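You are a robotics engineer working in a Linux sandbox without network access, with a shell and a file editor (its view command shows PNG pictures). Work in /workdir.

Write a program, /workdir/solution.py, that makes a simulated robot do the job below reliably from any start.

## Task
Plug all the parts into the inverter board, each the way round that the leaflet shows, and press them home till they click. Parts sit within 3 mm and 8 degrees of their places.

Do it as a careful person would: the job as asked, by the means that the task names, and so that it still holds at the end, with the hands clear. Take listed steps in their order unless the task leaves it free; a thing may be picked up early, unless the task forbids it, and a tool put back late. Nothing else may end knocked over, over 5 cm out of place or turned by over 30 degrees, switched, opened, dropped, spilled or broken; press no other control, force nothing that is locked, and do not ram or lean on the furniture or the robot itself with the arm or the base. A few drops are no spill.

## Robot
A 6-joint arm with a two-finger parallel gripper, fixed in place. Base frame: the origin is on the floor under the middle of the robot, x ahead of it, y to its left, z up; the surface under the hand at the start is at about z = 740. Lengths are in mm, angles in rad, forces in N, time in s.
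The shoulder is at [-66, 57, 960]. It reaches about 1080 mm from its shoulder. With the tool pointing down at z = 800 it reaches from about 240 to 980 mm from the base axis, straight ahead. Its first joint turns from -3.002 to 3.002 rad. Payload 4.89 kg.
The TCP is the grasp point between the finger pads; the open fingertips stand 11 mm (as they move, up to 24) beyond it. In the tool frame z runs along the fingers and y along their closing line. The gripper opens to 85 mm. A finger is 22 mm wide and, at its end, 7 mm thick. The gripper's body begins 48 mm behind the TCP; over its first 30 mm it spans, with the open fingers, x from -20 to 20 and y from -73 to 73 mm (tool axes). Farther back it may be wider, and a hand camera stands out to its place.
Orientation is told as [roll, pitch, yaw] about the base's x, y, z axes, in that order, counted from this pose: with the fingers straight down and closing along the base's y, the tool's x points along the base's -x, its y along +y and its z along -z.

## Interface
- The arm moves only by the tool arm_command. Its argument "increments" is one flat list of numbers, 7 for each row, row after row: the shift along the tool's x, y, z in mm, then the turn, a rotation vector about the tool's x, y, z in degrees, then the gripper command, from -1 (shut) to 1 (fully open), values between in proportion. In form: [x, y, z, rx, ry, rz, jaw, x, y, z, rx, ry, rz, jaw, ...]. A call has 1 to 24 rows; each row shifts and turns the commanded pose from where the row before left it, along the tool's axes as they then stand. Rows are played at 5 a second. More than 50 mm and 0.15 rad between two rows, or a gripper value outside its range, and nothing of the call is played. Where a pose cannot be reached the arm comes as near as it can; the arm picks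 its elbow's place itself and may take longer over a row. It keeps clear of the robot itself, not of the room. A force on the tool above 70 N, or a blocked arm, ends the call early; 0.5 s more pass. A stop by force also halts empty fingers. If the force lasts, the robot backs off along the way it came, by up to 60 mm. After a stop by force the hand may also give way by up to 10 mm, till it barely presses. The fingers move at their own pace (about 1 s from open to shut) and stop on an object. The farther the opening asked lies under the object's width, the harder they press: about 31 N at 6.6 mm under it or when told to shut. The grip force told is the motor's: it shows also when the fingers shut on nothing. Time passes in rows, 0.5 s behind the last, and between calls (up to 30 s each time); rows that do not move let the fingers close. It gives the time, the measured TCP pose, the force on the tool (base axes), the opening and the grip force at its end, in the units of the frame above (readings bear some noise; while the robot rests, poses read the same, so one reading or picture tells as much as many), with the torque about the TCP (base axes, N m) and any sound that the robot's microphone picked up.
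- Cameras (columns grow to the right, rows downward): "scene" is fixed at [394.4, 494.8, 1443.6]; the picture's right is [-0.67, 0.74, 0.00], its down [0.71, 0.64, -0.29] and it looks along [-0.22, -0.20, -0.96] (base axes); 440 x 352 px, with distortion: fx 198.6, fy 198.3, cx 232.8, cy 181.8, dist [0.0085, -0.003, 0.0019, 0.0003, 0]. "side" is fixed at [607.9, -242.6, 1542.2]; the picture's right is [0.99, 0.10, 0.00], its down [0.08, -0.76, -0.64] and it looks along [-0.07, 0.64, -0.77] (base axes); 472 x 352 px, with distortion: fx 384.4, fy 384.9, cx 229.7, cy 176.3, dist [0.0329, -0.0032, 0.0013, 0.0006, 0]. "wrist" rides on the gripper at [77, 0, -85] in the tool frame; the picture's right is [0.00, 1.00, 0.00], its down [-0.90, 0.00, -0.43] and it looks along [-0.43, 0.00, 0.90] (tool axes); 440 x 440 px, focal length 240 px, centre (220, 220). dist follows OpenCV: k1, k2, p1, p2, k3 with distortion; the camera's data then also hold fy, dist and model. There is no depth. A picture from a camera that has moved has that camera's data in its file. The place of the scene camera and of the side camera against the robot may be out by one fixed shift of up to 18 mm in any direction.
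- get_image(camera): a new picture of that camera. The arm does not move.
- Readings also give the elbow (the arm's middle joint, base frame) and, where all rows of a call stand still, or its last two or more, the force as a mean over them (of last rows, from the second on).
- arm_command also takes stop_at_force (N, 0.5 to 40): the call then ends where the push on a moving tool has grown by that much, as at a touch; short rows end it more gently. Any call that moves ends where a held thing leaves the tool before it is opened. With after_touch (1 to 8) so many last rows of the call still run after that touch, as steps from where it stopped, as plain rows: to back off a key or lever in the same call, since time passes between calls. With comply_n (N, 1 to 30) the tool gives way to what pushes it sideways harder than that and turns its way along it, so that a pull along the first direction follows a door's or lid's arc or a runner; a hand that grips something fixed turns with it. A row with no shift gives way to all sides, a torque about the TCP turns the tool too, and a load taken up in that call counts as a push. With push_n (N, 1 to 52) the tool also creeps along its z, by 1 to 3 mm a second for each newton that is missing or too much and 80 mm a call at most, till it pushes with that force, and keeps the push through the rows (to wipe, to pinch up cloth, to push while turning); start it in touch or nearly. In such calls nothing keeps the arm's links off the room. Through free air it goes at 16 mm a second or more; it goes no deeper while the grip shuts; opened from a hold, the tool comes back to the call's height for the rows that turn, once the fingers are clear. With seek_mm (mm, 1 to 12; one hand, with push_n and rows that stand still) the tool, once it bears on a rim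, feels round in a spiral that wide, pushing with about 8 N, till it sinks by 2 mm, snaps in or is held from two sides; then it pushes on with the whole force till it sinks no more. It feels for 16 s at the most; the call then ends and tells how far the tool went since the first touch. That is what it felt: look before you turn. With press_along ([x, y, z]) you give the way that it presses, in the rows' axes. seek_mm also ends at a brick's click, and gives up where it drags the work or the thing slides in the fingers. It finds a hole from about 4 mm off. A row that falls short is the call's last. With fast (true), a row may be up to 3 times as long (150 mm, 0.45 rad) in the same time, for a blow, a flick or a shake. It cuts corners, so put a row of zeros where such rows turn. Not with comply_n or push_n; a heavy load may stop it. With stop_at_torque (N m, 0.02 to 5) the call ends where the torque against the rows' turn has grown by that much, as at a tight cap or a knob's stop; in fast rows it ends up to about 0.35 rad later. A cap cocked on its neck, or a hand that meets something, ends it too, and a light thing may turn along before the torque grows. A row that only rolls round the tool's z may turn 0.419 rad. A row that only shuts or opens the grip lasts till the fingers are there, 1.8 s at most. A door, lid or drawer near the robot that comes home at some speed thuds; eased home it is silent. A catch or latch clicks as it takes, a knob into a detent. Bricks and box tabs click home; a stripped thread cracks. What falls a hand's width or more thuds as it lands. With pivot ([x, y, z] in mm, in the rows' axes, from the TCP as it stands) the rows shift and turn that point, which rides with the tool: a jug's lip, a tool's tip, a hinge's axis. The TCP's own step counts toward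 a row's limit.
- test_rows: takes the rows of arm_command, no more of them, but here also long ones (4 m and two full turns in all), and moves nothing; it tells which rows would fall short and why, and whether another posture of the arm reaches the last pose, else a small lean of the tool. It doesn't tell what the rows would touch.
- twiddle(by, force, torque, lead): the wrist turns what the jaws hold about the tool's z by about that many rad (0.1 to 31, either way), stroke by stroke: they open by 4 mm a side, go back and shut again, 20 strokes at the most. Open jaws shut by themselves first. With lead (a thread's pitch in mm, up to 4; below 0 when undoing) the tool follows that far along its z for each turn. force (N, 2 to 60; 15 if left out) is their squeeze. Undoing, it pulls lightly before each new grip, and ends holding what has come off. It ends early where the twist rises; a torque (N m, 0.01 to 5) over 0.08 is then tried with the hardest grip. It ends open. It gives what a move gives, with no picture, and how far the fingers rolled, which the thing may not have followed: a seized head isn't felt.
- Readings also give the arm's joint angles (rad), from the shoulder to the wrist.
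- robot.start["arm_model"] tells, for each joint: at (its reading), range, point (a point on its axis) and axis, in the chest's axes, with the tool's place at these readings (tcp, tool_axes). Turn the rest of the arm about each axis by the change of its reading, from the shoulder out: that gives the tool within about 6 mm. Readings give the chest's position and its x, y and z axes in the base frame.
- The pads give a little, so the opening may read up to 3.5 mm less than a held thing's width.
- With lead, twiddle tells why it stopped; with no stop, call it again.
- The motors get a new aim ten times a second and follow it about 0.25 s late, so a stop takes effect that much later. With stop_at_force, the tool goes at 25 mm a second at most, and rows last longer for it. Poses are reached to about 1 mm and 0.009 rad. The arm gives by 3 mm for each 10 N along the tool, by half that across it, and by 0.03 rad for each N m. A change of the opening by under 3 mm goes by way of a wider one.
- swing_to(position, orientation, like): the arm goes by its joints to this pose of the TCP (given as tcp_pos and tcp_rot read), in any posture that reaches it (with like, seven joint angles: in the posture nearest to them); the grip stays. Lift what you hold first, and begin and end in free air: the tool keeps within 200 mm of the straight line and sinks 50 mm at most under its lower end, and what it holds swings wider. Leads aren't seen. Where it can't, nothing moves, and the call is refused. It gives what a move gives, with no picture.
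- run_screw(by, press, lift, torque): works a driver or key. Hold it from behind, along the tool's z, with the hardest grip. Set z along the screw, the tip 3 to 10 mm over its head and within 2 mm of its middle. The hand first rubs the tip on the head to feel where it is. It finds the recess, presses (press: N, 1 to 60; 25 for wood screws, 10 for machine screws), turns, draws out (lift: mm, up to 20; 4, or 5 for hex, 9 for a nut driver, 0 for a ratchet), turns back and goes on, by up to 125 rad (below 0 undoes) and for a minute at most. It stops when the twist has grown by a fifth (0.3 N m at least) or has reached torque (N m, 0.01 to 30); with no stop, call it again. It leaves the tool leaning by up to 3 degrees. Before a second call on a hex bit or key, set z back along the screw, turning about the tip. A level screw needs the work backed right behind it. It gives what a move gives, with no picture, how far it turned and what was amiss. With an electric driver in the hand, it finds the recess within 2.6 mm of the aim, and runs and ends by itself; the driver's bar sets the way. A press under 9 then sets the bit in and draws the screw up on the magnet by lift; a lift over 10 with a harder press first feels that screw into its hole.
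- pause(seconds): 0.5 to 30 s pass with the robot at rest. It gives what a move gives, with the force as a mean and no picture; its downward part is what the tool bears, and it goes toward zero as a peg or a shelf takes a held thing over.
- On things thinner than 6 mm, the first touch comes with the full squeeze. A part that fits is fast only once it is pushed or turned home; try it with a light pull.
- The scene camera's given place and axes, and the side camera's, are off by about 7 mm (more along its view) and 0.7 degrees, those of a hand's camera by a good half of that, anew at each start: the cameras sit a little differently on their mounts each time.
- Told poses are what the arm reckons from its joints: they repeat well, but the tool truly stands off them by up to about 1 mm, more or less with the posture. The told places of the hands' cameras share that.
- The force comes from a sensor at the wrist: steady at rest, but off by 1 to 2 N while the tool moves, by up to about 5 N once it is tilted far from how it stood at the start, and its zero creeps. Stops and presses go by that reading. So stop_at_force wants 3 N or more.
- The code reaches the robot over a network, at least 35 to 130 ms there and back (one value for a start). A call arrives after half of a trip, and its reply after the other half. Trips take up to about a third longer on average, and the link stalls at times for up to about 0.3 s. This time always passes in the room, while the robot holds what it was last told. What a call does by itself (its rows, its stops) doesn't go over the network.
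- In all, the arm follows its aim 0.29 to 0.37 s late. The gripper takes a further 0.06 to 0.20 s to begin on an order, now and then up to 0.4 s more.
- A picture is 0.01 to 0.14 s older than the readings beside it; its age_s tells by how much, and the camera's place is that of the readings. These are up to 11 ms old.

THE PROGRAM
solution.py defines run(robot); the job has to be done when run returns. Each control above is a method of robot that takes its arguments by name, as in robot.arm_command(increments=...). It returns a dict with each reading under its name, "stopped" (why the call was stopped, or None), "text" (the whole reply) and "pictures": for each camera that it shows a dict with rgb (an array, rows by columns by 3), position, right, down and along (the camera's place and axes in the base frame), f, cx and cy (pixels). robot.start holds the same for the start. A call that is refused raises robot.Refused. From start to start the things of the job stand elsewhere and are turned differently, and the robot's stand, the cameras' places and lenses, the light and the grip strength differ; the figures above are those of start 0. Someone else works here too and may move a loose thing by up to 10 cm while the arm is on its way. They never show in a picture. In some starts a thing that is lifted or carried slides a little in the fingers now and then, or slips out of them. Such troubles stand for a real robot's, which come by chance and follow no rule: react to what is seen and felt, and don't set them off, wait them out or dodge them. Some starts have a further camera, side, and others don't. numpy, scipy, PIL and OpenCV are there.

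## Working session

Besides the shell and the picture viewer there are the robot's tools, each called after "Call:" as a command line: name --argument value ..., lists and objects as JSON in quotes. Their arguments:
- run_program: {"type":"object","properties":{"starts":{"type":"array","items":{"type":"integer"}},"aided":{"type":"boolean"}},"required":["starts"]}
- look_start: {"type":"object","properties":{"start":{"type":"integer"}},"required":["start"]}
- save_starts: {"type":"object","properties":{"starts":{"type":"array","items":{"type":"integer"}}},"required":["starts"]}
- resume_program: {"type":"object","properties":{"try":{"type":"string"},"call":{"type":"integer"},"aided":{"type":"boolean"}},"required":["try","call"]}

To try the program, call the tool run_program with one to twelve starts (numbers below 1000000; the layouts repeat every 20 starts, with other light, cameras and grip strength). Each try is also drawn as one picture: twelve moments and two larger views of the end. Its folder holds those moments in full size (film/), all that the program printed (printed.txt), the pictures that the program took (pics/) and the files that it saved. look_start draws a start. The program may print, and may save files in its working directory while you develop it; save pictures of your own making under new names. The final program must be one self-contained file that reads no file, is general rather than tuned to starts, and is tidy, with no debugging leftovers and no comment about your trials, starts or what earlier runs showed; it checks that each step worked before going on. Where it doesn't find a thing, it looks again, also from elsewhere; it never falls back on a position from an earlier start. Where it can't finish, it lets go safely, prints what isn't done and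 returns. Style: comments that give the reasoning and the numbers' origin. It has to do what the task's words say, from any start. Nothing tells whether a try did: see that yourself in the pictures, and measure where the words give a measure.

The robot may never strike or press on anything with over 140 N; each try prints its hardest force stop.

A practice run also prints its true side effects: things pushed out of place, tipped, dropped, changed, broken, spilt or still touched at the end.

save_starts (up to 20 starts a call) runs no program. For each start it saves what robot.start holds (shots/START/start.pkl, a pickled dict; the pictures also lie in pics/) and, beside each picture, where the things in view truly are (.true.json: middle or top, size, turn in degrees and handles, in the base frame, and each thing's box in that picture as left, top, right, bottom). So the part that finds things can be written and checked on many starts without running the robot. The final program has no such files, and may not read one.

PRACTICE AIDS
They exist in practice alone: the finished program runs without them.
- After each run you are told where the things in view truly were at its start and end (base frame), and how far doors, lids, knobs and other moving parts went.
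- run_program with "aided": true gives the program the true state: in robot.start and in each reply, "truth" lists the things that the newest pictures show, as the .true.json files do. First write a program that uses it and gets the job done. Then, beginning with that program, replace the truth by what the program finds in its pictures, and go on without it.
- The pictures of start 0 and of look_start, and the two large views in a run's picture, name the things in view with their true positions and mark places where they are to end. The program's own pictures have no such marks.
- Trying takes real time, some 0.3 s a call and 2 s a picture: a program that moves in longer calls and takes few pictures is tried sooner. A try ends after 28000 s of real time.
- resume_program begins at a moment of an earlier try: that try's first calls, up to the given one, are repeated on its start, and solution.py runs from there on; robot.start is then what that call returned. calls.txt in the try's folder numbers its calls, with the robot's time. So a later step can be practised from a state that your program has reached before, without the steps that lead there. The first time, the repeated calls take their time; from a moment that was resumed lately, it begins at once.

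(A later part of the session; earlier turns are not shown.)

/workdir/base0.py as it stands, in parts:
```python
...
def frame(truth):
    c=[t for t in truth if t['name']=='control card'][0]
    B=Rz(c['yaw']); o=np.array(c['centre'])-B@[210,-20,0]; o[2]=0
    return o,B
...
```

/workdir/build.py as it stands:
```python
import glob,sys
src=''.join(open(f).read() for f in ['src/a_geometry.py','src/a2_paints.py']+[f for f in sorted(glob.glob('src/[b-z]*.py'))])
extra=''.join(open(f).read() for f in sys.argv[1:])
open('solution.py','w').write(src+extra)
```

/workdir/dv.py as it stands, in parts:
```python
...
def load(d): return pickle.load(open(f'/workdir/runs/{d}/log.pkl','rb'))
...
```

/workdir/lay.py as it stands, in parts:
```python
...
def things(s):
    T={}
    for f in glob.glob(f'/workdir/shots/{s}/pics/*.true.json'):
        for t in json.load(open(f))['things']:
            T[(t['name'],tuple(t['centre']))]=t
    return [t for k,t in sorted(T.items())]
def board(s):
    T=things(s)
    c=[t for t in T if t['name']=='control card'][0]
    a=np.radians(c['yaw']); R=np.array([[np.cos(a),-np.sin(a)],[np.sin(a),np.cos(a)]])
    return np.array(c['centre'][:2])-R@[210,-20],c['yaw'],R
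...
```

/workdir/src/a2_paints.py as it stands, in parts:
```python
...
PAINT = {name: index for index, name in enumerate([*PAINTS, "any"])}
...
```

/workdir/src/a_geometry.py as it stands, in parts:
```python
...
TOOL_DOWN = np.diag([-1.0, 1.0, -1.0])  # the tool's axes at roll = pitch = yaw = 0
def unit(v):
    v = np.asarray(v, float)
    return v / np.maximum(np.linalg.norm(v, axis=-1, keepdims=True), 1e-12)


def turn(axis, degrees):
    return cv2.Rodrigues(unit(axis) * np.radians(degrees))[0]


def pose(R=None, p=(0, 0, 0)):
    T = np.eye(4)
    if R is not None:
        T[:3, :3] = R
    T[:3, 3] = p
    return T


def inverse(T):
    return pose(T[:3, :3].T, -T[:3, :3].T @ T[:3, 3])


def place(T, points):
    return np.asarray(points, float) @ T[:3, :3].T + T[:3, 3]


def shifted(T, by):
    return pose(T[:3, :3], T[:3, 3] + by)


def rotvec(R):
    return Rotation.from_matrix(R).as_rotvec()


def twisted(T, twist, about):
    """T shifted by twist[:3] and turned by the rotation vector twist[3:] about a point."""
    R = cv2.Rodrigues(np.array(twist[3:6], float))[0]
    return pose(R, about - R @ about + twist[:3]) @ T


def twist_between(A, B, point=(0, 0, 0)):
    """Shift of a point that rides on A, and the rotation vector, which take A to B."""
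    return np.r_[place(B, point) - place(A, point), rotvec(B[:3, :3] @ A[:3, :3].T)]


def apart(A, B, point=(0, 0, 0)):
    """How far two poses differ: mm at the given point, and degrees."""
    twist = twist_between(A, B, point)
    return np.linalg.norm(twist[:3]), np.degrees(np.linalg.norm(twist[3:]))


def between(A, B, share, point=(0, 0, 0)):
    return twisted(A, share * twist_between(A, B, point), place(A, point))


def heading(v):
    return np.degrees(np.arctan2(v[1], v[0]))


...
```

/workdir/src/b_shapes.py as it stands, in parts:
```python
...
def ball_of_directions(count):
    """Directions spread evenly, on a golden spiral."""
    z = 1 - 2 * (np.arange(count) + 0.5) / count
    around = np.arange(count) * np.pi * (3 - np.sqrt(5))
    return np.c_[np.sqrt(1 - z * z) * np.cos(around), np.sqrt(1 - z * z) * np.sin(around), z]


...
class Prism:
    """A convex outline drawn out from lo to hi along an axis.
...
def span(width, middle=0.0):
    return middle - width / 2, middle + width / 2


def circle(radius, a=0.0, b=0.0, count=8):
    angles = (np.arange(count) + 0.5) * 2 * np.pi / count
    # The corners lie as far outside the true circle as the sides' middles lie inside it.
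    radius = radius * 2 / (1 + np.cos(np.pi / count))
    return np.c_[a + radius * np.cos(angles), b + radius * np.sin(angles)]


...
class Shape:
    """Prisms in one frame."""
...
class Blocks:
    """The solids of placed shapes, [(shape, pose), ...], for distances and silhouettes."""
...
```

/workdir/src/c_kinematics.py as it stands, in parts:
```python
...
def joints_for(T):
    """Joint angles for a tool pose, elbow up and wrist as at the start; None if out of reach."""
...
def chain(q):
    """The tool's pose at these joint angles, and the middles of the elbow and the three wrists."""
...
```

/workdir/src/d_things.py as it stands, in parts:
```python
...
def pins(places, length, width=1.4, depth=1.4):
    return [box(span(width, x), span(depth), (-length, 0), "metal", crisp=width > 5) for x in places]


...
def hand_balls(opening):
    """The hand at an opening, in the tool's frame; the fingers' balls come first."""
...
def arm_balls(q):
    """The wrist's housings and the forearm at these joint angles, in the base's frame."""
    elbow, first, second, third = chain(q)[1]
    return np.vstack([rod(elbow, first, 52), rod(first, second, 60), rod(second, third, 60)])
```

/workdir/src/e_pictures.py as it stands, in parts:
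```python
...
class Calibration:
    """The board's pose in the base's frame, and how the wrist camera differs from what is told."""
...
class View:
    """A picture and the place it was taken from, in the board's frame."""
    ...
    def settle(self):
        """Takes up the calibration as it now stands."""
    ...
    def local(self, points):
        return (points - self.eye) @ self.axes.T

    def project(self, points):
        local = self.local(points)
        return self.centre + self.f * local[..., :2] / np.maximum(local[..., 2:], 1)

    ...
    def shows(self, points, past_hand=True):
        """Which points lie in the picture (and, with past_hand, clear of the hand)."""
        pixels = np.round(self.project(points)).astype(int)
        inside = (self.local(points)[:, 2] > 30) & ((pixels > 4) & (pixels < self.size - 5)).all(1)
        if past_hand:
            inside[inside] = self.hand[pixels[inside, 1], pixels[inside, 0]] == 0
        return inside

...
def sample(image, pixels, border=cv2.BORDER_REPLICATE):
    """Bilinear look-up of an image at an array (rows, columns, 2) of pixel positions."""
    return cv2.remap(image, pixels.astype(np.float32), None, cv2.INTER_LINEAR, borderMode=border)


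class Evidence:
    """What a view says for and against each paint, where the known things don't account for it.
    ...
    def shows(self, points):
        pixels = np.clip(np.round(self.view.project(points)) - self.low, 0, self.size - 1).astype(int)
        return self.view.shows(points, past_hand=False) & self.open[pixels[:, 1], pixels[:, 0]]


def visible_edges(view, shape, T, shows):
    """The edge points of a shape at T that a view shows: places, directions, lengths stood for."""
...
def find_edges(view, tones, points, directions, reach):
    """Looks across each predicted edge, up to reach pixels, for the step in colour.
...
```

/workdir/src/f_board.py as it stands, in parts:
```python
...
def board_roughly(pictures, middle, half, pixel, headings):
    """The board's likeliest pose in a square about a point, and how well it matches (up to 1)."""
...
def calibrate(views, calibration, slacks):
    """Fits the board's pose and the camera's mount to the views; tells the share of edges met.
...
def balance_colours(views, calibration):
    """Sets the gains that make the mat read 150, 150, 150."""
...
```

```bash
cd /workdir; cut -c1-150 runs/009_start0/printed.txt | head -64; tail -3 runs/009_start0/calls.txt | cut -c1-200; ls -l --time-style=full-iso runs/009_start0 | cut -c30-
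```

```text
black relay [ 0.01  0.66  1.66  2.33  1.57 -0.88] [0.16 0.58 1.7  2.28 1.57 0.95]
at 6.7 [202.83 -69.82  40.1 ] F [-0.28 -0.42  0.  ] M [ 0.06 -0.04 -0.01] w 40.0 0.0 [] {}
grip 8.1 [202.83 -69.82  40.1 ] F [-0.57 -0.57  0.6 ] M [ 0.07 -0.03  0.  ] w 25.9 30.9 ['mean force: [-0.48, -0.03, 0.45]'] {}
lift 9.6 [202.9  -69.89  65.2 ] F [-0.07  0.21 -0.5 ] M [-0.06 -0.03 -0.02] w 25.9 30.8 [] {}
want [100.   -36.    73.03]
hover 16.7 [100.08 -35.7   85.6 ] F [ 0.14  0.   -0.1 ] M [ 0.01 -0.01 -0.01] w 25.9 30.6 ['mean force: [0.04, 0.01, -0.25]'] {}
touch 18.6 [ 99.94 -35.98  80.4 ] F [ 0.07 -0.07  0.4 ] M [ 0.04  0.01 -0.01] w 25.9 31.0 ["stopped in row 6: the force on the tool changed by as much
 push 19.6 [ 99.8  -35.98  80.  ] F [-1.27 -0.57  4.  ] M [-0.06 -0.04 -0.02] w 25.9 30.4 [] {}
 push 20.7 [ 99.51 -36.12  79.5 ] F [-1.7  -0.99  6.3 ] M [-0.11 -0.04 -0.01] w 25.9 30.3 [] {}
 push 21.7 [ 99.58 -36.05  78.4 ] F [-2.26 -1.7   8.  ] M [-0.12 -0.04 -0.03] w 25.9 31.0 [] {}
 push 22.7 [ 99.51 -35.84  77.6 ] F [-2.62 -3.04 11.6 ] M [-0.1  -0.03 -0.04] w 25.9 31.0 [] {}
 push 23.7 [ 99.44 -36.05  77.1 ] F [-2.97 -3.54 13.8 ] M [-0.13  0.01 -0.04] w 25.9 30.6 [] {}
 push 24.8 [ 99.44 -36.05  74.8 ] F [-2.83 -3.11 12.8 ] M [-0.18 -0.   -0.05] w 25.9 30.2 [] {}
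 push 25.8 [ 99.58 -35.91  72.9 ] F [-2.9  -3.18 13.6 ] M [-0.22  0.01 -0.04] w 25.9 31.0 ['heard: snap'] {'heard': 'snap'}
 push 26.8 [ 99.51 -35.84  72.8 ] F [-3.75 -3.89 17.3 ] M [-0.26 -0.06 -0.04] w 25.9 30.5 [] {}
 push 27.8 [ 99.51 -35.84  72.8 ] F [-4.59 -5.02 21.8 ] M [-0.25 -0.1  -0.05] w 25.9 30.3 [] {}
relax 28.9 [ 99.51 -35.98  72.8 ] F [-0.43  2.83 -0.6 ] M [ 0.   -0.18 -0.03] w 25.9 31.1 [] {}
yellow fuse [0.26 0.79 1.43 1.49 1.53 0.04] [ 0.03  0.59  2.4   3.62  1.07 -0.58]
at 37.9 [ -17.56 -103.33   40.6 ] F [ -4.38 -18.1   42.5 ] M [0.98 0.79 0.27] w 44.0 1.0 [] {}
grip 43.8 [-22.02 -98.87  40.5 ] F [-21.    -2.91  41.7 ] M [1.26 0.33 0.61] w 21.8 21.0 ['mean force: [-17.3, 10.62, 41.62]'] {}
lift 45.2 [ -16.65 -100.15   52.6 ] F [-0.42  0.14 -0.1 ] M [-0.06 -0.11  0.03] w 0.0 23.9 [] {}
want [ -0.   -90.45  68.05]
hover 52.4 [ -0.39 -89.82  83.5 ] F [ 0.14 -0.71 -0.1 ] M [0.08 0.06 0.02] w 0.0 24.4 ['mean force: [-0.14, -0.33, -0.06]'] {}
touch 55.7 [ -0.24 -89.53  65.7 ] F [-0.14 -0.14  0.1 ] M [ 0.01  0.01 -0.01] w 0.0 24.1 [] {}
 push 56.7 [ -0.39 -89.68  63.7 ] F [-0.14  0.57  0.3 ] M [-0.08  0.02 -0.02] w 0.0 24.1 [] {}
 push 57.7 [ -0.53 -89.82  62.4 ] F [ 0.28 -0.14  2.1 ] M [-0.01  0.05  0.04] w 0.0 21.2 [] {}
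 push 58.8 [ -0.6  -90.59  61.6 ] F [-0.35 -1.49  6.4 ] M [ 0.01  0.01 -0.02] w 0.0 20.9 [] {}
 push 59.8 [ -0.31 -91.3   60.8 ] F [-0.07 -2.76  7.6 ] M [0.19 0.04 0.01] w 0.0 20.8 [] {}
 push 60.8 [ -0.31 -91.58  60.5 ] F [-0.14 -3.54 11.9 ] M [0.18 0.06 0.03] w 0.0 20.5 [] {}
 push 61.8 [ -0.24 -91.66  60.4 ] F [-0.85 -5.23 17.9 ] M [0.19 0.04 0.01] w 0.0 21.3 [] {}
 push 62.9 [ -0.53 -92.22  59.9 ] F [-1.34 -7.14 21.4 ] M [0.36 0.04 0.02] w 0.0 21.1 [] {}
 push 63.9 [ -0.03 -92.86  59.1 ] F [-1.2 -7.  23.4] M [0.28 0.09 0.07] w 0.0 21.3 [] {}
 push 64.9 [ -0.03 -92.86  59.  ] F [-2.19 -9.12 27.6 ] M [0.35 0.08 0.06] w 0.0 20.5 [] {}
 push 65.9 [  0.04 -93.35  58.4 ] F [ -2.19 -10.25  31.3 ] M [0.42 0.11 0.11] w 0.0 21.6 [] {}
 push 67.0 [  0.11 -94.27  57.3 ] F [ -1.06 -13.65  33.  ] M [0.64 0.   0.01] w 0.0 20.8 [] {}
 push 68.0 [  0.25 -94.55  56.9 ] F [ -0.42 -13.58  38.7 ] M [0.67 0.09 0.1 ] w 0.0 21.1 [] {}
relax 69.1 [  0.04 -93.49  58.5 ] F [  0.99 -10.04   2.9 ] M [-0.04 -0.   -0.02] w 0.0 20.8 [] {}
green terminal block [0.32 0.98 1.04 2.03 1.58 2.68] [0.19 0.49 1.86 2.35 1.57 0.98]
at 83.0 [ 88.08 153.45  40.1 ] F [-0.35 -0.07  0.3 ] M [-0.01 -0.06 -0.02] w 30.7 0.1 [] {}
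grip 84.4 [ 88.08 153.45  40.1 ] F [-0.5   0.21  0.2 ] M [-0.04 -0.07 -0.02] w 17.0 30.9 ['mean force: [-0.23, 0.38, 0.2]'] {}
lift 85.8 [ 87.79 153.17  64.2 ] F [-0.35 -0.35 -0.4 ] M [ 0.04 -0.06 -0.02] w 17.0 30.8 [] {}
want [ 55.   -72.    71.43]
hover 92.8 [ 54.98 -72.05  84.4 ] F [-0.35  0.07 -0.1 ] M [-0.04 -0.07  0.01] w 16.6 30.6 ['mean force: [-0.29, 0.13, -0.13]'] {}
touch 94.8 [ 55.33 -70.57  79.1 ] F [-0.35  1.06 -0.7 ] M [-0.04 -0.13  0.07] w 16.6 30.8 ["stopped in row 7: the force on the tool changed by as much
 push 95.9 [ 55.33 -70.71  79.1 ] F [-1.06  2.47  2.2 ] M [ 0.08 -0.12  0.05] w 16.6 30.6 [] {}
 push 96.9 [ 55.26 -70.78  79.1 ] F [-1.56  1.84  7.1 ] M [ 0.04 -0.08  0.05] w 16.6 30.8 [] {}
 push 97.9 [ 55.26 -70.64  77.8 ] F [-1.7   0.71  9.5 ] M [ 0.08 -0.03  0.06] w 16.6 31.0 [] {}
 push 98.9 [ 55.4  -70.78  77.2 ] F [-1.98  0.42 11.2 ] M [0.01 0.01 0.07] w 16.6 30.7 [] {}
 push 100.0 [ 55.47 -70.85  74.2 ] F [-1.7   1.13 10.6 ] M [-0.02  0.04  0.04] w 16.6 30.9 [] {}
 push 101.0 [ 55.4  -70.92  72.8 ] F [-1.77  1.2  12.5 ] M [-0.07  0.06  0.06] w 16.6 30.5 ['heard: snap'] {'heard': 'snap'}
 push 102.0 [ 55.4  -70.92  72.8 ] F [ 0.35  0.21 15.1 ] M [-0.08  0.09  0.06] w 16.6 30.7 [] {}
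 push 103.0 [ 55.4  -70.92  72.7 ] F [-2.76 -0.64 19.9 ] M [-0.11  0.12  0.07] w 16.6 30.6 [] {}
relax 104.1 [ 55.4  -70.92  72.8 ] F [ 2.9   3.47 -0.9 ] M [0.11 0.01 0.07] w 16.6 30.5 [] {}
orange terminal block [ 0.76  0.45  2.06  2.51  1.58 -0.02] [ 0.46  0.42  1.98  2.4   1.57 -1.9 ]
at 114.0 [-280.96 -108.42   39.1 ] F [-0.14  0.28  0.  ] M [-0.05 -0.05  0.02] w 30.7 0.1 [] {}
grip 115.6 [-280.89 -108.49   39.2 ] F [-0.07  0.35 -0.5 ] M [-0.06 -0.06  0.01] w 16.6 31.1 ['mean force: [0.11, 0.28, -0.12]'] {}
lift 117.1 [-280.82 -108.56   64.2 ] F [-0.5   0.21 -0.7 ] M [-0.02 -0.06  0.  ] w 16.6 30.6 [] {}
want [-112.    -73.     71.43]
hover 124.0 [-112.18  -74.22   84.  ] F [-0.28 -0.   -0.4 ] M [ 0.   -0.01  0.  ] w 16.6 30.6 ['mean force: [-0.22, 0.07, -0.2]'] {}
touch 125.7 [-111.97  -74.01   80.2 ] F [-0.57  0.42  0.4 ] M [-0.05 -0.09  0.  ] w 16.6 30.6 ["stopped in row 5: the force on the tool changed by as 
 push 126.7 [-111.9   -73.94   80.1 ] F [-1.2  -0.92  4.7 ] M [-0.03 -0.13  0.01] w 16.6 30.6 [] {}
 push 127.7 [-111.9  -73.8   80.1] F [-1.41 -1.7   9.6 ] M [-0.08 -0.1   0.01] w 16.6 30.7 [] {}
 push 128.7 [-111.48  -72.38   77.6 ] F [0.14 3.25 8.6 ] M [ 0.11 -0.08  0.04] w 16.6 31.0 [] {}
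 push 129.8 [-111.34  -72.24   76.7 ] F [ 0.92  2.9  10.  ] M [ 0.13 -0.21  0.04] w 16.6 30.6 [] {}
144 176.2 s arm_command
145 176.3 s get_image
146 177.3 s arm_command

3262 1970-01-01 00:00:00.000000000 +0000 calls.txt
4096 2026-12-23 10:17:08.058747412 +0000 film
8078 1970-01-01 00:00:00.000000000 +0000 film.png
5423 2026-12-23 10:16:55.746746823 +0000 log.pkl
4096 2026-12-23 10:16:54.653403563 +0000 pics
9314 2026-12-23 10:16:49.420347265 +0000 printed.txt
4948 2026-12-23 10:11:08.502643769 +0000 solution.py
```

```bash
cd /workdir && for r in runs/00[2-9]*; do echo $r $(stat -c %y $r/solution.py | cut -c12-19) $(stat -c %y $r/printed.txt | cut -c12-19) $(tail -2 $r/calls.txt | head -1) $(ls $r/pics/*.png | wc -l); done; nproc; ps aux --sort=-%cpu | head -5
```

```text
runs/002_start1 3
runs/003_start0 09:27:20 09:27:57 31 29.8 s get_image 18
runs/004_start0 09:29:41 09:29:41 260 344.7 s arm_command 116
runs/004_start10 09:29:41 09:29:41 134 169.4 s arm_command 61
runs/004_start3 09:29:41 09:29:42 127 161.9 s arm_command 59
runs/004_start7 09:29:41 09:29:41 159 208.8 s arm_command 72
runs/005_start0 09:51:10 09:52:06 66 52.8 s arm_command 36
runs/006_start0 09:56:22 09:59:38 111 120.6 s arm_command 23
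runs/007_start0 10:07:01 10:08:21 67 79.6 s get_image 13
runs/008_start0 10:09:25 10:10:25 26 37.2 s get_image 8
runs/009_start0 10:11:08 10:16:49 145 176.3 s get_image 28
2
USER       PID %CPU %MEM    VSZ   RSS TTY      STAT START   TIME COMMAND
agent     2324  3.1  0.0   5772  3008 ?        S    10:43   0:00 bash /dev/fd/3
root         1  0.2  0.3  64924 13000 ?        S<Ll 08:42   0:19 /process_api --firecracker-init --addr 0.0.0.0:2024 --max-ws-buffer-size 32768 --block-local-connections --log-vsock-port 5002 --control-vsock-port 5001 --listen-vsock-port 2024 --tcp-readiness-only --auth-required
root       714  0.2  0.0      0     0 ?        I    09:20   0:11 [kdamond.0]
stat: cannot statx 'runs/002_start1/solution.py': No such file or directory
stat: cannot statx 'runs/002_start1/printed.txt': No such file or directory
tail: cannot open 'runs/002_start1/calls.txt' for reading: No such file or directory
```

```bash
cd /workdir && cat > src/h_arm.py <<'EOF'

# ======================================================================================
# Driving the arm
# ======================================================================================

ROW_LENGTH, ROW_TURN, ROWS_A_CALL = 46.0, 8.2, 24  # just under the robot's limits; mm, degrees


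class Trouble(Exception):
    """A step did not work. The job looks again and tries anew."""


def rows_between(A, B, length=ROW_LENGTH):
    """Poses on the straight way from A to B, with B but without A."""
    distance, angle = apart(A, B)
    count = max(1, math.ceil(max(distance / length, angle / ROW_TURN)))
    return [between(A, B, (i + 1) / count) for i in range(count)]


class Arm:
    """Takes and tells poses in the board's frame.

    The robot adds each row to the pose it was last told, which it does not tell back, and from
    which the tool may lag by a millimetre of friction or more under load. So that pose is kept
    here, as the aim.
    """

    def __init__(self, robot, calibration):
        self.robot, self.calibration, self.clicked = robot, calibration, False
        self.note(robot.start)
        self.commanded, self.opening = self.measured, min(self.width, FULL_OPENING)

    def note(self, reply):
        R = Rotation.from_euler("xyz", reply["tcp_rot"]).as_matrix() @ TOOL_DOWN
        self.measured, self.width = pose(R, reply["tcp_pos"]), reply["gripper_width"]
        self.base_force = np.array(reply["ft_force"], float)
        self.clicked |= "snap" in str(reply.get("heard"))

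    @property
    def tool(self):
        return inverse(self.calibration.board) @ self.measured

    @property
    def aim(self):
        return inverse(self.calibration.board) @ self.commanded

    @property
    def force(self):
        return self.base_force @ self.calibration.board[:3, :3]

    def play(self, poses, **options):
        """Runs through the poses, one a row. Tells why the robot stopped early, or None."""
        jaw = float(np.clip(2 * self.opening / FULL_OPENING - 1, -1, 1))
        for first in range(0, len(poses), ROWS_A_CALL):
            rows, last = [], self.commanded
            for T in poses[first:first + ROWS_A_CALL]:
                T = self.calibration.board @ T
                step, last = inverse(last) @ T, T
                rows += [*step[:3, 3].tolist(), *np.degrees(rotvec(step[:3, :3])).tolist(), jaw]
            reply = self.robot.arm_command(increments=rows, **options)
            self.note(reply)
            self.commanded = last
            if reply["stopped"] or "push_n" in options:
                # The robot has chosen its own place. A turn that was done still stands.
                turned = apart(last, self.measured)[1] < 1.5
                self.commanded = pose((last if turned else self.measured)[:3, :3], self.measured[:3, 3])
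                return reply["stopped"]
        return None

    def travel(self, poses):
        """Runs through free air, and comes to rest so that a picture can be taken."""
        stopped = self.play([*poses, poses[-1], poses[-1]])
        distance, angle = apart(self.commanded, self.measured)
        # At rest in free air the tool shows where the aim truly is, but for friction.
        self.commanded = between(self.commanded, self.measured, 1 if distance > 2 or angle > 1 else 0.3)
        if stopped or distance > 8 or angle > 4:
            raise Trouble(f"the arm did not get there ({stopped or 'it fell short'})")

    def move(self, T, length=ROW_LENGTH):
        self.travel(rows_between(self.aim, T, length))

    def feel_toward(self, T, force, speed):
        """Goes straight toward T, at speed mm a second, till it feels the force. True if it did."""
        return self.play(rows_between(self.aim, T, speed / 5), stop_at_force=force) is not None

    def set_opening(self, opening):
        self.opening = opening
        self.play([self.aim])

    def picture(self, camera="wrist"):
        return self.robot.get_image(camera=camera)["pictures"][camera]

    def view(self):
        return View(self.picture(), self.width, self.calibration)

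EOF
cat > src/i_room.py <<'EOF'

# ======================================================================================
# Keeping clear of things: routes and viewpoints
# ======================================================================================

BERTH = 12.0  # kept on the way, where the arm lags and cuts corners by a few mm
GROUND = Blocks([(MAT_SHAPE, pose()), (TABLE_SHAPE, pose())])
COLUMN = Shape([Prism(circle(90, *SHOULDER[:2]), 0, SHOULDER[2] + 90, "any", smooth=True)])
# Stands for the loose parts as long as they have not been found.
CLUTTER = Shape([box(*TABLE, (0, 55), "any")])


class Room:
    """The bench with the given things on it, [(shape, pose), ...]."""

    def __init__(self, calibration, things):
        self.board, self.base = calibration.board, inverse(calibration.board)
        standing = [(shape, T) for shape, T in BENCH if shape not in (MAT_SHAPE, TABLE_SHAPE)]
        self.things = Blocks([*standing, (COLUMN, self.base), *things])

    def joints(self, T):
        return joints_for(self.board @ T)

    def gaps(self, poses, opening, load=None):
        """The least gap to the things, and to the ground, of the robot at these poses.

        load: points of a held part in the tool's frame. Out of reach counts as no gap at all.
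        """
        hand = hand_balls(round(opening))
        # Only the fingers' shape is known closely; the rest gets a margin, the arm a larger one.
        hand = hand + np.outer(np.arange(len(hand)) >= 2 * len(FINGER), (0, 0, 0, 2))
        if load is not None:
            hand = np.vstack([hand, np.c_[load, np.ones(len(load))]])
        everything = []
        for T in poses:
            q = self.joints(T)
            if q is None:
                return -1.0, -1.0
            arm = arm_balls(q)
            everything += [np.c_[place(T, hand[:, :3]), hand[:, 3]],
                           np.c_[place(self.base, arm[:, :3]), arm[:, 3] + 8]]
        everything = np.vstack(everything)
        return tuple(blocks.gaps(everything[:, :3], everything[:, 3], 2 * BERTH).min()
                     for blocks in (self.things, GROUND))

    def glides(self, A, B, length):
        """Ways from A to B: the tool turns as the joints would; it goes straight, or as they would."""
        first, last = self.joints(A), self.joints(B)
        if first is None or last is None:
            yield rows_between(A, B, length)
            return
        for straight in (True, False):
            count = len(rows_between(A, B, length))
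            while True:
                shares = np.linspace(0, 1, count + 1)
                poses = [self.base @ chain(first + share * (last - first))[0] for share in shares]
                if straight:
                    poses = [pose(T[:3, :3], between(A, B, share)[:3, 3]) for T, share in zip(poses, shares)]
                excess = (np.array([apart(*pair) for pair in itertools.pairwise(poses)]) /
                          (length, ROW_TURN)).max()
                if excess <= 1.001:
                    break
                count = math.ceil(count * excess)
            joints = [self.joints(T) for T in poses]
            if all(q is not None for q in joints) and np.abs(np.diff(joints, axis=0)).max() < 0.4:
                yield poses[1:]

    def leg(self, A, B, opening, load, berth, length):
        for poses in self.glides(A, B, length):
            halfway = [between(a, b, 0.5) for a, b in zip([A, *poses], poses)]
            if min(self.gaps(poses + halfway, opening, load)) >= berth:
                return poses
        return None

    def raised(self, T, height, opening, load):
        """T lifted till the hand and its load are that high, and drawn in till it is in reach."""
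        hand = hand_balls(round(opening))
        lowest = (place(T, hand[:, :3])[:, 2] - hand[:, 3]).min()
        if load is not None:
            lowest = min(lowest, place(T, load)[:, 2].min())
        inward = unit((place(self.base, SHOULDER) - T[:3, 3]) * (1, 1, 0))
        for drawn in (0, 15, 30, 60, 100, 150, -30, -60, -100):
            lifted = shifted(T, max(height - lowest, 0) * Z + drawn * inward)
            if self.joints(lifted) is not None:
                return lifted
        return T

    def route(self, start, goal, opening, load=None):
        """Rows from start to goal, no higher than they need be; None if no way is found."""
        direct = self.leg(start, goal, opening, load, BERTH, ROW_LENGTH)
        if direct:
            return direct
        # Close to its ends the way can be no wider than they are.
        berths = [min(BERTH, min(self.gaps([T], opening, load)) - 1.5) for T in (start, goal)]
        for height in (70, 100, 150, 220, 320):
            up, over = (self.raised(T, height, opening, load) for T in (start, goal))
            legs = [self.leg(start, up, opening, load, berths[0], 30),
                    self.leg(up, over, opening, load, BERTH, ROW_LENGTH),
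                    self.leg(over, goal, opening, load, berths[1], 30)]
            if all(legs):
                # A row of rest at each corner keeps the arm from cutting it.
                return [*legs[0], up, *legs[1], over, *legs[2]]
        return None

    def hidden_share(self, points, eye):
        """The share of the points that things hide from an eye."""
        rays = points[:, None] + np.arange(8, 130, 4)[:, None] * unit(eye - points)[:, None]
        return (self.things.gaps(rays.reshape(-1, 3), 0, 1).reshape(len(points), -1) < 1).any(1).mean()

    def viewpoints(self, tool, point, distances, merit, rng, count=1500):
        """Tool poses from which the open hand's camera sees a point, the better ones first.

        merit rates the tool's axes and the directions from the point to the camera; the time to
        get there from tool, and a leaning hand, count against it.
        """
        yaws = np.where(rng.random(count) < 0.5, heading(tool[:3, 1]) - 90 + rng.normal(0, 15, count),
                        rng.uniform(0, 360, count))
        leans = rng.normal(0, 1, (count, 3)) * (1, 1, 0) * rng.uniform(0, 0.45, (count, 1))
        axes = (Rotation.from_rotvec(leans) * Rotation.from_rotvec(np.outer(np.radians(yaws), Z))).as_matrix()
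        axes = axes @ TOOL_DOWN
        # The point goes into the picture's upper half, or between the open fingers.
        slants = np.where(rng.random((count, 1)) < 0.75, rng.uniform((-0.4, -0.5), (0.4, -0.05), (count, 2)),
                          rng.uniform((-0.06, -0.05), (0.06, 0.25), (count, 2)))
        toward = -np.einsum("nij,nj->ni", axes @ MOUNT[:3, :3], unit(np.c_[slants, np.ones(count)]))
        eyes = point + toward * rng.uniform(*distances, (count, 1))
        places = eyes - axes @ MOUNT[:3, 3]
        rows = np.maximum(np.linalg.norm(places - tool[:3, 3], axis=1) / ROW_LENGTH,
                          angles_to(axes, tool[:3, :3]) / ROW_TURN)
        merits = merit(axes, toward) - 0.015 * rows - 0.3 * (leans ** 2).sum(1)
        around = point + 10 * ball_of_directions(14)[:7]
        for i in np.argsort(-merits):
            T = pose(axes[i], places[i])
            if (self.joints(T) is not None and self.hidden_share(around, eyes[i]) < 0.3
                    and min(self.gaps([T], FULL_OPENING)) > 1.5 * BERTH):
                yield T


def angles_to(axes, R):
    """Degrees between each of several rotations and one more."""
    return np.degrees(np.arccos(np.clip((np.einsum("nij,ij->n", axes, R) - 1) / 2, -1, 1)))


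def novelty(toward, point, views):
    """Merit of directions to look from: aslant by about 30 degrees, and unlike those before."""
    merit = -((np.degrees(np.arccos(toward[:, 2])) - 32) / 35) ** 2
    earlier = [unit(view.eye - point) for view in views if view.shows(point[None])[0]]
    if earlier:
        nearest = np.degrees(np.arccos(np.clip(toward @ np.transpose(earlier), -1, 1))).min(1)
        merit += 1.5 * np.minimum(nearest / 55, 1)
    return merit

EOF
cat > src/g_parts.py <<'EOF'

# ======================================================================================
# Finding parts in the views, and which way round they are
# ======================================================================================

# Rounds of a search: poses kept, tries for each, their spread in mm and degrees, skin spacing.
WIDE_SEARCH = [(300, 14, 7, 6, 5.0), (90, 16, 5, 8, 5.0), (40, 30, 4, 9, 5.0), (20, 40, 3, 8, 3.5)]
NEAR_SEARCH = [(12, 50, 2, 6, 3.5), (8, 60, 1.5, 4, 3.5), (6, 60, 1, 3, 2.0), (4, 60, 0.7, 2, 2.0)]


def floor_under(points):
    """The height of the table, the mat or the board under points."""
    x, y = points[..., 0], points[..., 1]
    on_mat = (x > MAT[0][0]) & (x < MAT[0][1]) & (y > MAT[1][0]) & (y < MAT[1][1])
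    return np.where((np.abs(x) < 135) & (np.abs(y) < 85), PCB_TOP, np.where(on_mat, 0, -MAT_THICKNESS))


def resting(shape, R, point):
    """The pose of a shape that is turned by R and set down with its middle over a point."""
    T = pose(R, point - R @ shape.middle)
    corners = place(T, shape.corners)
    return shifted(T, Z * (floor_under(corners) - corners[:, 2]).max())


def lying_turns(kind):
    """The turns that lay a part on each of its sides."""
    return [turn(X, 90) @ turn(Z, roll) for roll in range(0, 360, 45 if kind.round else 90)]


def other_ways(kind, T):
    """Poses in which a part fills much the same space as at T, but another way round."""
    quarter = [turn(Z, degrees) for degrees in range(0, 360, 30 if kind.round else 90)]
    ups = [np.eye(3), turn(X, 180)] + ([] if kind.round else [turn(a, d) for a in (X, Y) for d in (90, -90)])
    # The body is what the eye goes by, not the pins.
    middle = Z * kind.height / 2
    return np.array([T @ pose(up @ R, middle - up @ R @ middle) for up in ups for R in quarter])


def same_way(kind, A, B):
    twins = [B, B @ pose(turn(Z, 180))] if kind.reversible else [B]
    return any(apart(A, twin)[1] < 35 for twin in twins)


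class Sight:
    """What several views show round one point, beyond the known things."""

    def __init__(self, views, known, point, rng, radius=70, held=False):
        self.evidence = [Evidence(view, known, point, radius, held) for view in views
                         if view.shows(point[None], past_hand=False)[0]]
        self.point, self.rng = point, rng

    def score(self, shape, poses, spacing=2.0):
        return sum((e.score(shape, poses, spacing) for e in self.evidence), np.zeros(len(poses)))

    def tally(self, shape, T):
        return sum((e.tally(shape, T) for e in self.evidence), np.zeros(3))

    def climb(self, shape, poses, rounds, freedom=np.eye(6)):
        """Jolts each pose at random and keeps what scores better. The best come first.

        freedom projects the jolts onto the moves that the part is free to make.
        """
        for keep, tries, shift, degrees, spacing in rounds:
            poses = poses[:keep]
            twists = self.rng.normal(size=(len(poses), tries, 6)) * np.repeat([shift, np.radians(degrees)], 3)
            twists = twists @ freedom * np.linspace(0, 1, tries)[:, None]
            turns = Rotation.from_rotvec(twists[..., 3:].reshape(-1, 3)).as_matrix().reshape(-1, tries, 3, 3)
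            tried = np.repeat(poses[:, None], tries, axis=1)
            middles = tried[..., :3, :3] @ shape.middle + tried[..., :3, 3] + twists[..., :3]
            tried[..., :3, :3] = turns @ tried[..., :3, :3]
            tried[..., :3, 3] = middles - tried[..., :3, :3] @ shape.middle
            scores = self.score(shape, tried.reshape(-1, 4, 4), spacing).reshape(-1, tries)
            poses = tried[np.arange(len(poses)), scores.argmax(1)][np.argsort(-scores.max(1))]
        return poses

    def sharpen(self, shape, T, belief=None, reaches=(4, 3, 2, 2, 1.5)):
        """Fits a shape's edges to those in the views.

        belief: a pose known beforehand and its firmness (inverse covariance of a twist about
        the shape's middle). Returns the pose, the doubt of its rim in mm, the share of edges met.
        """
        expected, firmness = belief or (T, np.diag(np.repeat([2.0, np.radians(6)], 3) ** -2))
        for reach in reaches:
            middle = place(T, shape.middle)
            normal, pull = firmness.copy(), firmness @ twist_between(T, expected, shape.middle)
            met, count = 0, 1
            for evidence in self.evidence:
                view = evidence.view
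                points, directions, lengths = visible_edges(view, shape, T, evidence.shows)
                if len(points) < 5:
                    continue
                rate, off, clear = find_edges(view, view.tones, points, directions, reach)
                slopes = np.c_[rate, np.cross(points - middle, rate)]
                # An edge is good to half a pixel, and its errors go together over some 8 mm.
                weights = clear / (1 + (off / (0.4 * reach)) ** 2) ** 2 * (lengths / 8) / 0.5 ** 2
                normal += slopes.T @ (slopes * weights[:, None])
                pull += slopes.T @ (weights * off)
                met, count = met + (lengths * clear * (np.abs(off) < 0.8)).sum(), count + lengths.sum()
            T = twisted(T, np.linalg.solve(normal, pull), middle)
        lever = np.repeat([1, 0.7 * shape.radius], 3)
        doubt = np.linalg.eigvalsh(normal / np.outer(lever, lever))[0] ** -0.5
        return T, doubt, met / count


class Fit:
    """A part's best pose in a sight, and how far it can be trusted.

    With a hint the search stays near that pose, else it tries every way the part may rest.
    """

    def __init__(self, kind, sight, hint=None):
        shape = kind.shape
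        if hint is None:
            seeds = [resting(shape, turn(Z, yaw) @ R, sight.point) for yaw in range(0, 360, 15)
                     for R in (np.eye(3), turn(X, 180), *lying_turns(kind))]
            seeds += [T for T in kind.nests + kind.seats if np.linalg.norm((T[:3, 3] - sight.point)[:2]) < 25]
            poses = sight.climb(shape, np.array(seeds), WIDE_SEARCH)
        else:
            poses = np.array([hint] * 3)
        best = sight.climb(shape, poses, NEAR_SEARCH)[0]
        rivals = other_ways(kind, sight.sharpen(shape, best)[0])
        rivals = sight.climb(shape, rivals, [(24, 30, 2, 5, 3.5), (10, 40, 1.5, 4, 3.5), (6, 50, 1, 2, 2.0)])
        fits = []
        for T in [best, *rivals]:
            if len(fits) < 3 and not any(same_way(kind, T, other) for other, *_ in fits):
                fits.append(sight.sharpen(shape, T))
        scores = sight.score(shape, np.array([T for T, *_ in fits]))
        order = np.argsort(-scores)
        self.pose, self.doubt, self.edges_met = fits[order[0]]
        others = [i for i in order if not same_way(kind, self.pose, fits[i][0])]
        self.rival = fits[others[0]][0] if others else self.pose
        self.score = scores[order[0]]
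        self.lead = self.score - scores[others[0]] if others else self.score
        self.seen, fitting, gain = sight.tally(shape, self.pose)
        self.fitting, self.gain = fitting / max(self.seen, 1), gain / max(self.seen, 1)


def likely_places(kind, views, known, count):
    """Where on the table the views agree in showing the part's paint, unaccounted for."""
    x, y = np.meshgrid(np.arange(*TABLE[0], 5.0), np.arange(*TABLE[1], 5.0))
    points = np.dstack([x, y, x])
    points[..., 2] = floor_under(points) + 14
    votes, weights = np.zeros(x.shape), np.zeros(x.shape)
    for view in views:
        evidence, blur = Evidence(view, known), 6 * view.f / view.eye[2]
        maps = np.dstack([np.maximum(evidence.gain[PAINT[kind.paint]], 0), evidence.open]).astype(np.float32)
        found = sample(cv2.GaussianBlur(maps, (0, 0), blur), view.project(points), cv2.BORDER_CONSTANT)
        # From afar, or at a flat angle, a view tells less.
        weight = np.maximum(unit(view.eye - points)[..., 2], 0) ** 3 * (view.local(points)[..., 2] > 30)
        votes, weights = votes + weight * found[..., 0], weights + weight * found[..., 1]
    votes /= weights + 0.4
    for _ in range(count):
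        index = np.unravel_index(votes.argmax(), votes.shape)
        if votes[index] < 0.04:
            return
        yield points[index]
        votes[np.linalg.norm(points - points[index], axis=2) < 28] = 0

EOF
cat > t3.py <<'EOF'
import pickle,time
class Job:
    def __init__(s,robot):
        s.cal=Calibration(); s.arm=Arm(robot,s.cal); s.rng=np.random.default_rng(0); s.log=[]; s.robot=robot
    def look(s,room,point,dist,merit,tag):
        for T in itertools.islice(room.viewpoints(s.arm.tool,np.array(point,float),dist,merit,s.rng),8):
            r=room.route(s.arm.aim,T,85)
            if r: break
        else: print('no view',tag); return None
        s.arm.travel(r); rep=s.robot.get_image(camera='wrist'); s.log.append((tag,dict(rep)))
        print(tag,len(r),'rows',np.round(apart(s.arm.tool,T),2))
        return View(rep['pictures']['wrist'],85,s.cal)
def run(robot):
    np.set_printoptions(suppress=True,precision=2,linewidth=160)
    j=Job(robot); c=j.cal; t0=time.time()
    c.board,m=board_roughly(list(robot.start['pictures'].values()),(200,0),1300,10,range(0,360,5))
    R=lambda:Room(c,[(CLUTTER,pose())])
    v=j.look(R(),(0,40,0),(400,440),lambda a,t:8*t[:,2]+np.abs(a[:,0,1]),'over')
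    h=heading(c.board[:3,0])
    c.board,m2=board_roughly([j.log[-1][1]['pictures']['wrist']],c.board[:2,3],560,4,np.arange(h-7,h+7.1,1)); v.settle()
    print(m,m2,calibrate([v],c,[20,6,3,0])); V=[v]
    for k in range(5):
        p=np.array([0,0,35.])
        V.append(j.look(R(),p,(200,260),lambda a,t:np.min([angles_to(a,u.tool[:3,:3]) for u in V],0)/70-1.5*np.abs(a[:,2,2]+0.85)+t[:,2],'cal'))
    print(calibrate(V,c,[10,5,2,0,0,0]),c.board[:3,3],heading(c.board[:3,0]),twist_between(pose(),c.mount_error)*[1,1,1,57,57,57])
    for u in (-340,0,340):
        W=[]
        for k in range(2):
            p=np.array([u,20+130*(u==0),10.]); W.append(j.look(R(),p,(320,380),lambda a,t:novelty(t,p,W)+3*t[:,2],'survey'))
        V+=W
    print(calibrate(V,c,[3,0,0,0]),c.board[:3,3],heading(c.board[:3,0]),twist_between(pose(),c.mount_error)*[1,1,1,57,57,57])
    balance_colours(V,c)
    truth={}
    for tag,rep in j.log:
        for t in rep['truth']:
            if 'main' not in t['name']: truth[tuple(t['centre'])]=t
    P=sorted([(place(inverse(c.board),k),t['name']) for k,t in truth.items()],key=lambda a:a[0][0])
    seen=set()
    for p,name in P:
        if 'card' in name and name in seen: continue
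        seen.add(name); W=[]
        room=Room(c,[(Shape([box(span(30),span(30),(-20,22),'any')]),pose(None,q)) for q,_ in P if q is not p])
        for k in range(3): W.append(j.look(room,p,(150,190),lambda a,t:novelty(t,p,[w for w in W if w]),(name,tuple(p))))
    pickle.dump((j.log,c.__dict__,P),open('log.pkl','wb')); print('real',time.time()-t0)
EOF
python3 build.py t3.py && python3 -c "import solution"
```

```text
(no output)
```

Call:
run_program --starts '[1,4,12]' --aided true

```text
start 1: the program crashed; ended at 0 s after 0 calls; force stops 0; side effects: none; picture: runs/010_start1/film.png
truly, at the start (base frame, mm): gate driver card middle [626.0, 555.0, 771.0], turned -45.0 degrees; gate driver card middle [576.0, 604.0, 771.0], turned -45.0 degrees; gate driver card middle [908.0, 272.0, 771.0], turned -45.0 degrees; gate driver card middle [958.0, 223.0, 771.0], turned -45.0 degrees; round capacitor middle [852.0, 432.0, 771.0], turned 72.0 degrees; round capacitor middle [603.0, 651.0, 771.0], turned 0.0 degrees; round capacitor middle [398.0, 655.0, 763.0], turned 165.0 degrees; ring choke middle [1047.0, 247.0, 757.0], turned 18.0 degrees; current sensor middle [793.0, 441.0, 755.0], turned 24.0 degrees; control card middle [820.0, 169.0, 774.0], turned -45.0 degrees; black relay middle [745.0, 121.0, 765.0], turned 89.0 degrees; yellow fuse middle [369.0, 561.0, 752.0], turned 164.0 degrees; yellow fuse middle [695.0, 553.0, 752.0], turned 92.0 degrees; orange terminal block middle [512.0, 400.0, 763.0], turned -90.0 degrees; green terminal block middle [990.0, 304.0, 763.0], turned -142.0 degrees
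truly, at the end (base frame, mm): gate driver card middle [626.0, 555.0, 771.0], turned -45.0 degrees; gate driver card middle [576.0, 604.0, 771.0], turned -45.0 degrees; gate driver card middle [908.0, 272.0, 771.0], turned -45.0 degrees; gate driver card middle [958.0, 223.0, 771.0], turned -45.0 degrees; round capacitor middle [852.0, 432.0, 771.0], turned 72.0 degrees; round capacitor middle [603.0, 651.0, 771.0], turned 0.0 degrees; round capacitor middle [398.0, 655.0, 763.0], turned 165.0 degrees; ring choke middle [1047.0, 247.0, 757.0], turned 18.0 degrees; current sensor middle [793.0, 441.0, 755.0], turned 24.0 degrees; control card middle [820.0, 169.0, 774.0], turned -45.0 degrees; black relay middle [745.0, 121.0, 765.0], turned 89.0 degrees; yellow fuse middle [369.0, 561.0, 752.0], turned 164.0 degrees; yellow fuse middle [695.0, 553.0, 752.0], turned 92.0 degrees; orange terminal block middle [512.0, 400.0, 763.0], turned -90.0 degrees; green terminal block middle [990.0, 304.0, 763.0], turned -142.0 degrees
no view over
Traceback (most recent call last):
  File "solution.py", line 1383, in run
    c.board,m2=board_roughly([j.log[-1][1]['pictures']['wrist']],c.board[:2,3],560,4,np.arange(h-7,h+7.1,1)); v.settle()
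                              ~~~~~^^^^
IndexError: list index out of range

start 4: the program crashed; ended at 0 s after 0 calls; force stops 0; side effects: none; picture: runs/010_start4/film.png
truly, at the start (base frame, mm): gate driver card middle [685.0, 0.0, 771.0], turned -90.0 degrees; gate driver card middle [685.0, 70.0, 771.0], turned -90.0 degrees; gate driver card middle [685.0, -400.0, 771.0], turned -90.0 degrees; gate driver card middle [685.0, -470.0, 771.0], turned -90.0 degrees; round capacitor middle [771.0, -195.0, 771.0], turned -75.0 degrees; round capacitor middle [404.0, 177.0, 763.0], turned 99.0 degrees; round capacitor middle [422.0, 30.0, 755.0], turned -88.0 degrees; ring choke middle [550.0, -556.0, 757.0], turned -117.0 degrees; current sensor middle [469.0, -495.0, 755.0], turned 158.0 degrees; control card middle [550.0, -410.0, 774.0], turned -90.0 degrees; black relay middle [743.0, -272.0, 765.0], turned 36.0 degrees; yellow fuse middle [491.0, -19.0, 752.0], turned -126.0 degrees; yellow fuse middle [777.0, 49.0, 752.0], turned 55.0 degrees; orange terminal block middle [726.0, 93.0, 763.0], turned 84.0 degrees; green terminal block middle [624.0, -359.0, 763.0], turned -1.0 degrees; inverter main board middle [570.0, -200.0, 770.0], turned -90.0 degrees
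truly, at the end (base frame, mm): gate driver card middle [685.0, 0.0, 771.0], turned -90.0 degrees; gate driver card middle [685.0, 70.0, 771.0], turned -90.0 degrees; gate driver card middle [685.0, -400.0, 771.0], turned -90.0 degrees; gate driver card middle [685.0, -470.0, 771.0], turned -90.0 degrees; round capacitor middle [771.0, -195.0, 771.0], turned -75.0 degrees; round capacitor middle [404.0, 177.0, 763.0], turned 99.0 degrees; round capacitor middle [422.0, 30.0, 755.0], turned -88.0 degrees; ring choke middle [550.0, -556.0, 757.0], turned -117.0 degrees; current sensor middle [469.0, -495.0, 755.0], turned 158.0 degrees; control card middle [550.0, -410.0, 774.0], turned -90.0 degrees; black relay middle [743.0, -272.0, 765.0], turned 36.0 degrees; yellow fuse middle [491.0, -19.0, 752.0], turned -126.0 degrees; yellow fuse middle [777.0, 49.0, 752.0], turned 55.0 degrees; orange terminal block middle [726.0, 93.0, 763.0], turned 84.0 degrees; green terminal block middle [624.0, -359.0, 763.0], turned -1.0 degrees; inverter main board middle [570.0, -200.0, 770.0], turned -90.0 degrees
no view over
Traceback (most recent call last):
  File "solution.py", line 1383, in run
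    c.board,m2=board_roughly([j.log[-1][1]['pictures']['wrist']],c.board[:2,3],560,4,np.arange(h-7,h+7.1,1)); v.settle()
                              ~~~~~^^^^
IndexError: list index out of range

start 12: the program crashed; ended at 0 s after 0 calls; force stops 0; side effects: none; picture: runs/010_start12/film.png
truly, at the start (base frame, mm): gate driver card middle [555.0, 626.0, 771.0], turned -45.0 degrees; gate driver card middle [505.0, 675.0, 771.0], turned -45.0 degrees; gate driver card middle [838.0, 343.0, 771.0], turned -45.0 degrees; gate driver card middle [887.0, 293.0, 771.0], turned -45.0 degrees; round capacitor middle [394.0, 472.0, 771.0], turned 132.0 degrees; round capacitor middle [729.0, 474.0, 771.0], turned -39.0 degrees; round capacitor middle [392.0, 776.0, 755.0], turned 49.0 degrees; ring choke middle [943.0, 149.0, 753.0], turned 62.0 degrees; current sensor middle [824.0, 393.0, 755.0], turned -109.0 degrees; control card middle [749.0, 240.0, 774.0], turned -45.0 degrees; black relay middle [463.0, 343.0, 754.0], turned 41.0 degrees; yellow fuse middle [586.0, 665.0, 752.0], turned -138.0 degrees; yellow fuse middle [559.0, 689.0, 752.0], turned -144.0 degrees; orange terminal block middle [390.0, 537.0, 763.0], turned 42.0 degrees; green terminal block middle [697.0, 211.0, 763.0], turned 140.0 degrees; inverter main board middle [615.0, 403.0, 770.0], turned -45.0 degrees
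truly, at the end (base frame, mm): gate driver card middle [555.0, 626.0, 771.0], turned -45.0 degrees; gate driver card middle [505.0, 675.0, 771.0], turned -45.0 degrees; gate driver card middle [838.0, 343.0, 771.0], turned -45.0 degrees; gate driver card middle [887.0, 293.0, 771.0], turned -45.0 degrees; round capacitor middle [394.0, 472.0, 771.0], turned 132.0 degrees; round capacitor middle [729.0, 474.0, 771.0], turned -39.0 degrees; round capacitor middle [392.0, 776.0, 755.0], turned 49.0 degrees; ring choke middle [943.0, 149.0, 753.0], turned 62.0 degrees; current sensor middle [824.0, 393.0, 755.0], turned -109.0 degrees; control card middle [749.0, 240.0, 774.0], turned -45.0 degrees; black relay middle [463.0, 343.0, 754.0], turned 41.0 degrees; yellow fuse middle [586.0, 665.0, 752.0], turned -138.0 degrees; yellow fuse middle [559.0, 689.0, 752.0], turned -144.0 degrees; orange terminal block middle [390.0, 537.0, 763.0], turned 42.0 degrees; green terminal block middle [697.0, 211.0, 763.0], turned 140.0 degrees; inverter main board middle [615.0, 403.0, 770.0], turned -45.0 degrees
no view over
Traceback (most recent call last):
  File "solution.py", line 1383, in run
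    c.board,m2=board_roughly([j.log[-1][1]['pictures']['wrist']],c.board[:2,3],560,4,np.arange(h-7,h+7.1,1)); v.settle()
                              ~~~~~^^^^
IndexError: list index out of range
```

```bash
cd /workdir; for r in runs/010*; do echo $r; grep -v rows $r/printed.txt | cut -c1-200; tail -2 $r/calls.txt | head -1; done
```

```text
runs/010_start1
no view over
Traceback (most recent call last):
  File "solution.py", line 1383, in run
    c.board,m2=board_roughly([j.log[-1][1]['pictures']['wrist']],c.board[:2,3],560,4,np.arange(h-7,h+7.1,1)); v.settle()
                              ~~~~~^^^^
IndexError: list index out of range
runs/010_start12
no view over
Traceback (most recent call last):
  File "solution.py", line 1383, in run
    c.board,m2=board_roughly([j.log[-1][1]['pictures']['wrist']],c.board[:2,3],560,4,np.arange(h-7,h+7.1,1)); v.settle()
                              ~~~~~^^^^
IndexError: list index out of range
runs/010_start4
no view over
Traceback (most recent call last):
  File "solution.py", line 1383, in run
    c.board,m2=board_roughly([j.log[-1][1]['pictures']['wrist']],c.board[:2,3],560,4,np.arange(h-7,h+7.1,1)); v.settle()
                              ~~~~~^^^^
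IndexError: list index out of rangetail: cannot open 'runs/010_start1/calls.txt' for reading: No such file or directory
tail: cannot open 'runs/010_start12/calls.txt' for reading: No such file or directory
tail: cannot open 'runs/010_start4/calls.txt' for reading: No such file or directory
```

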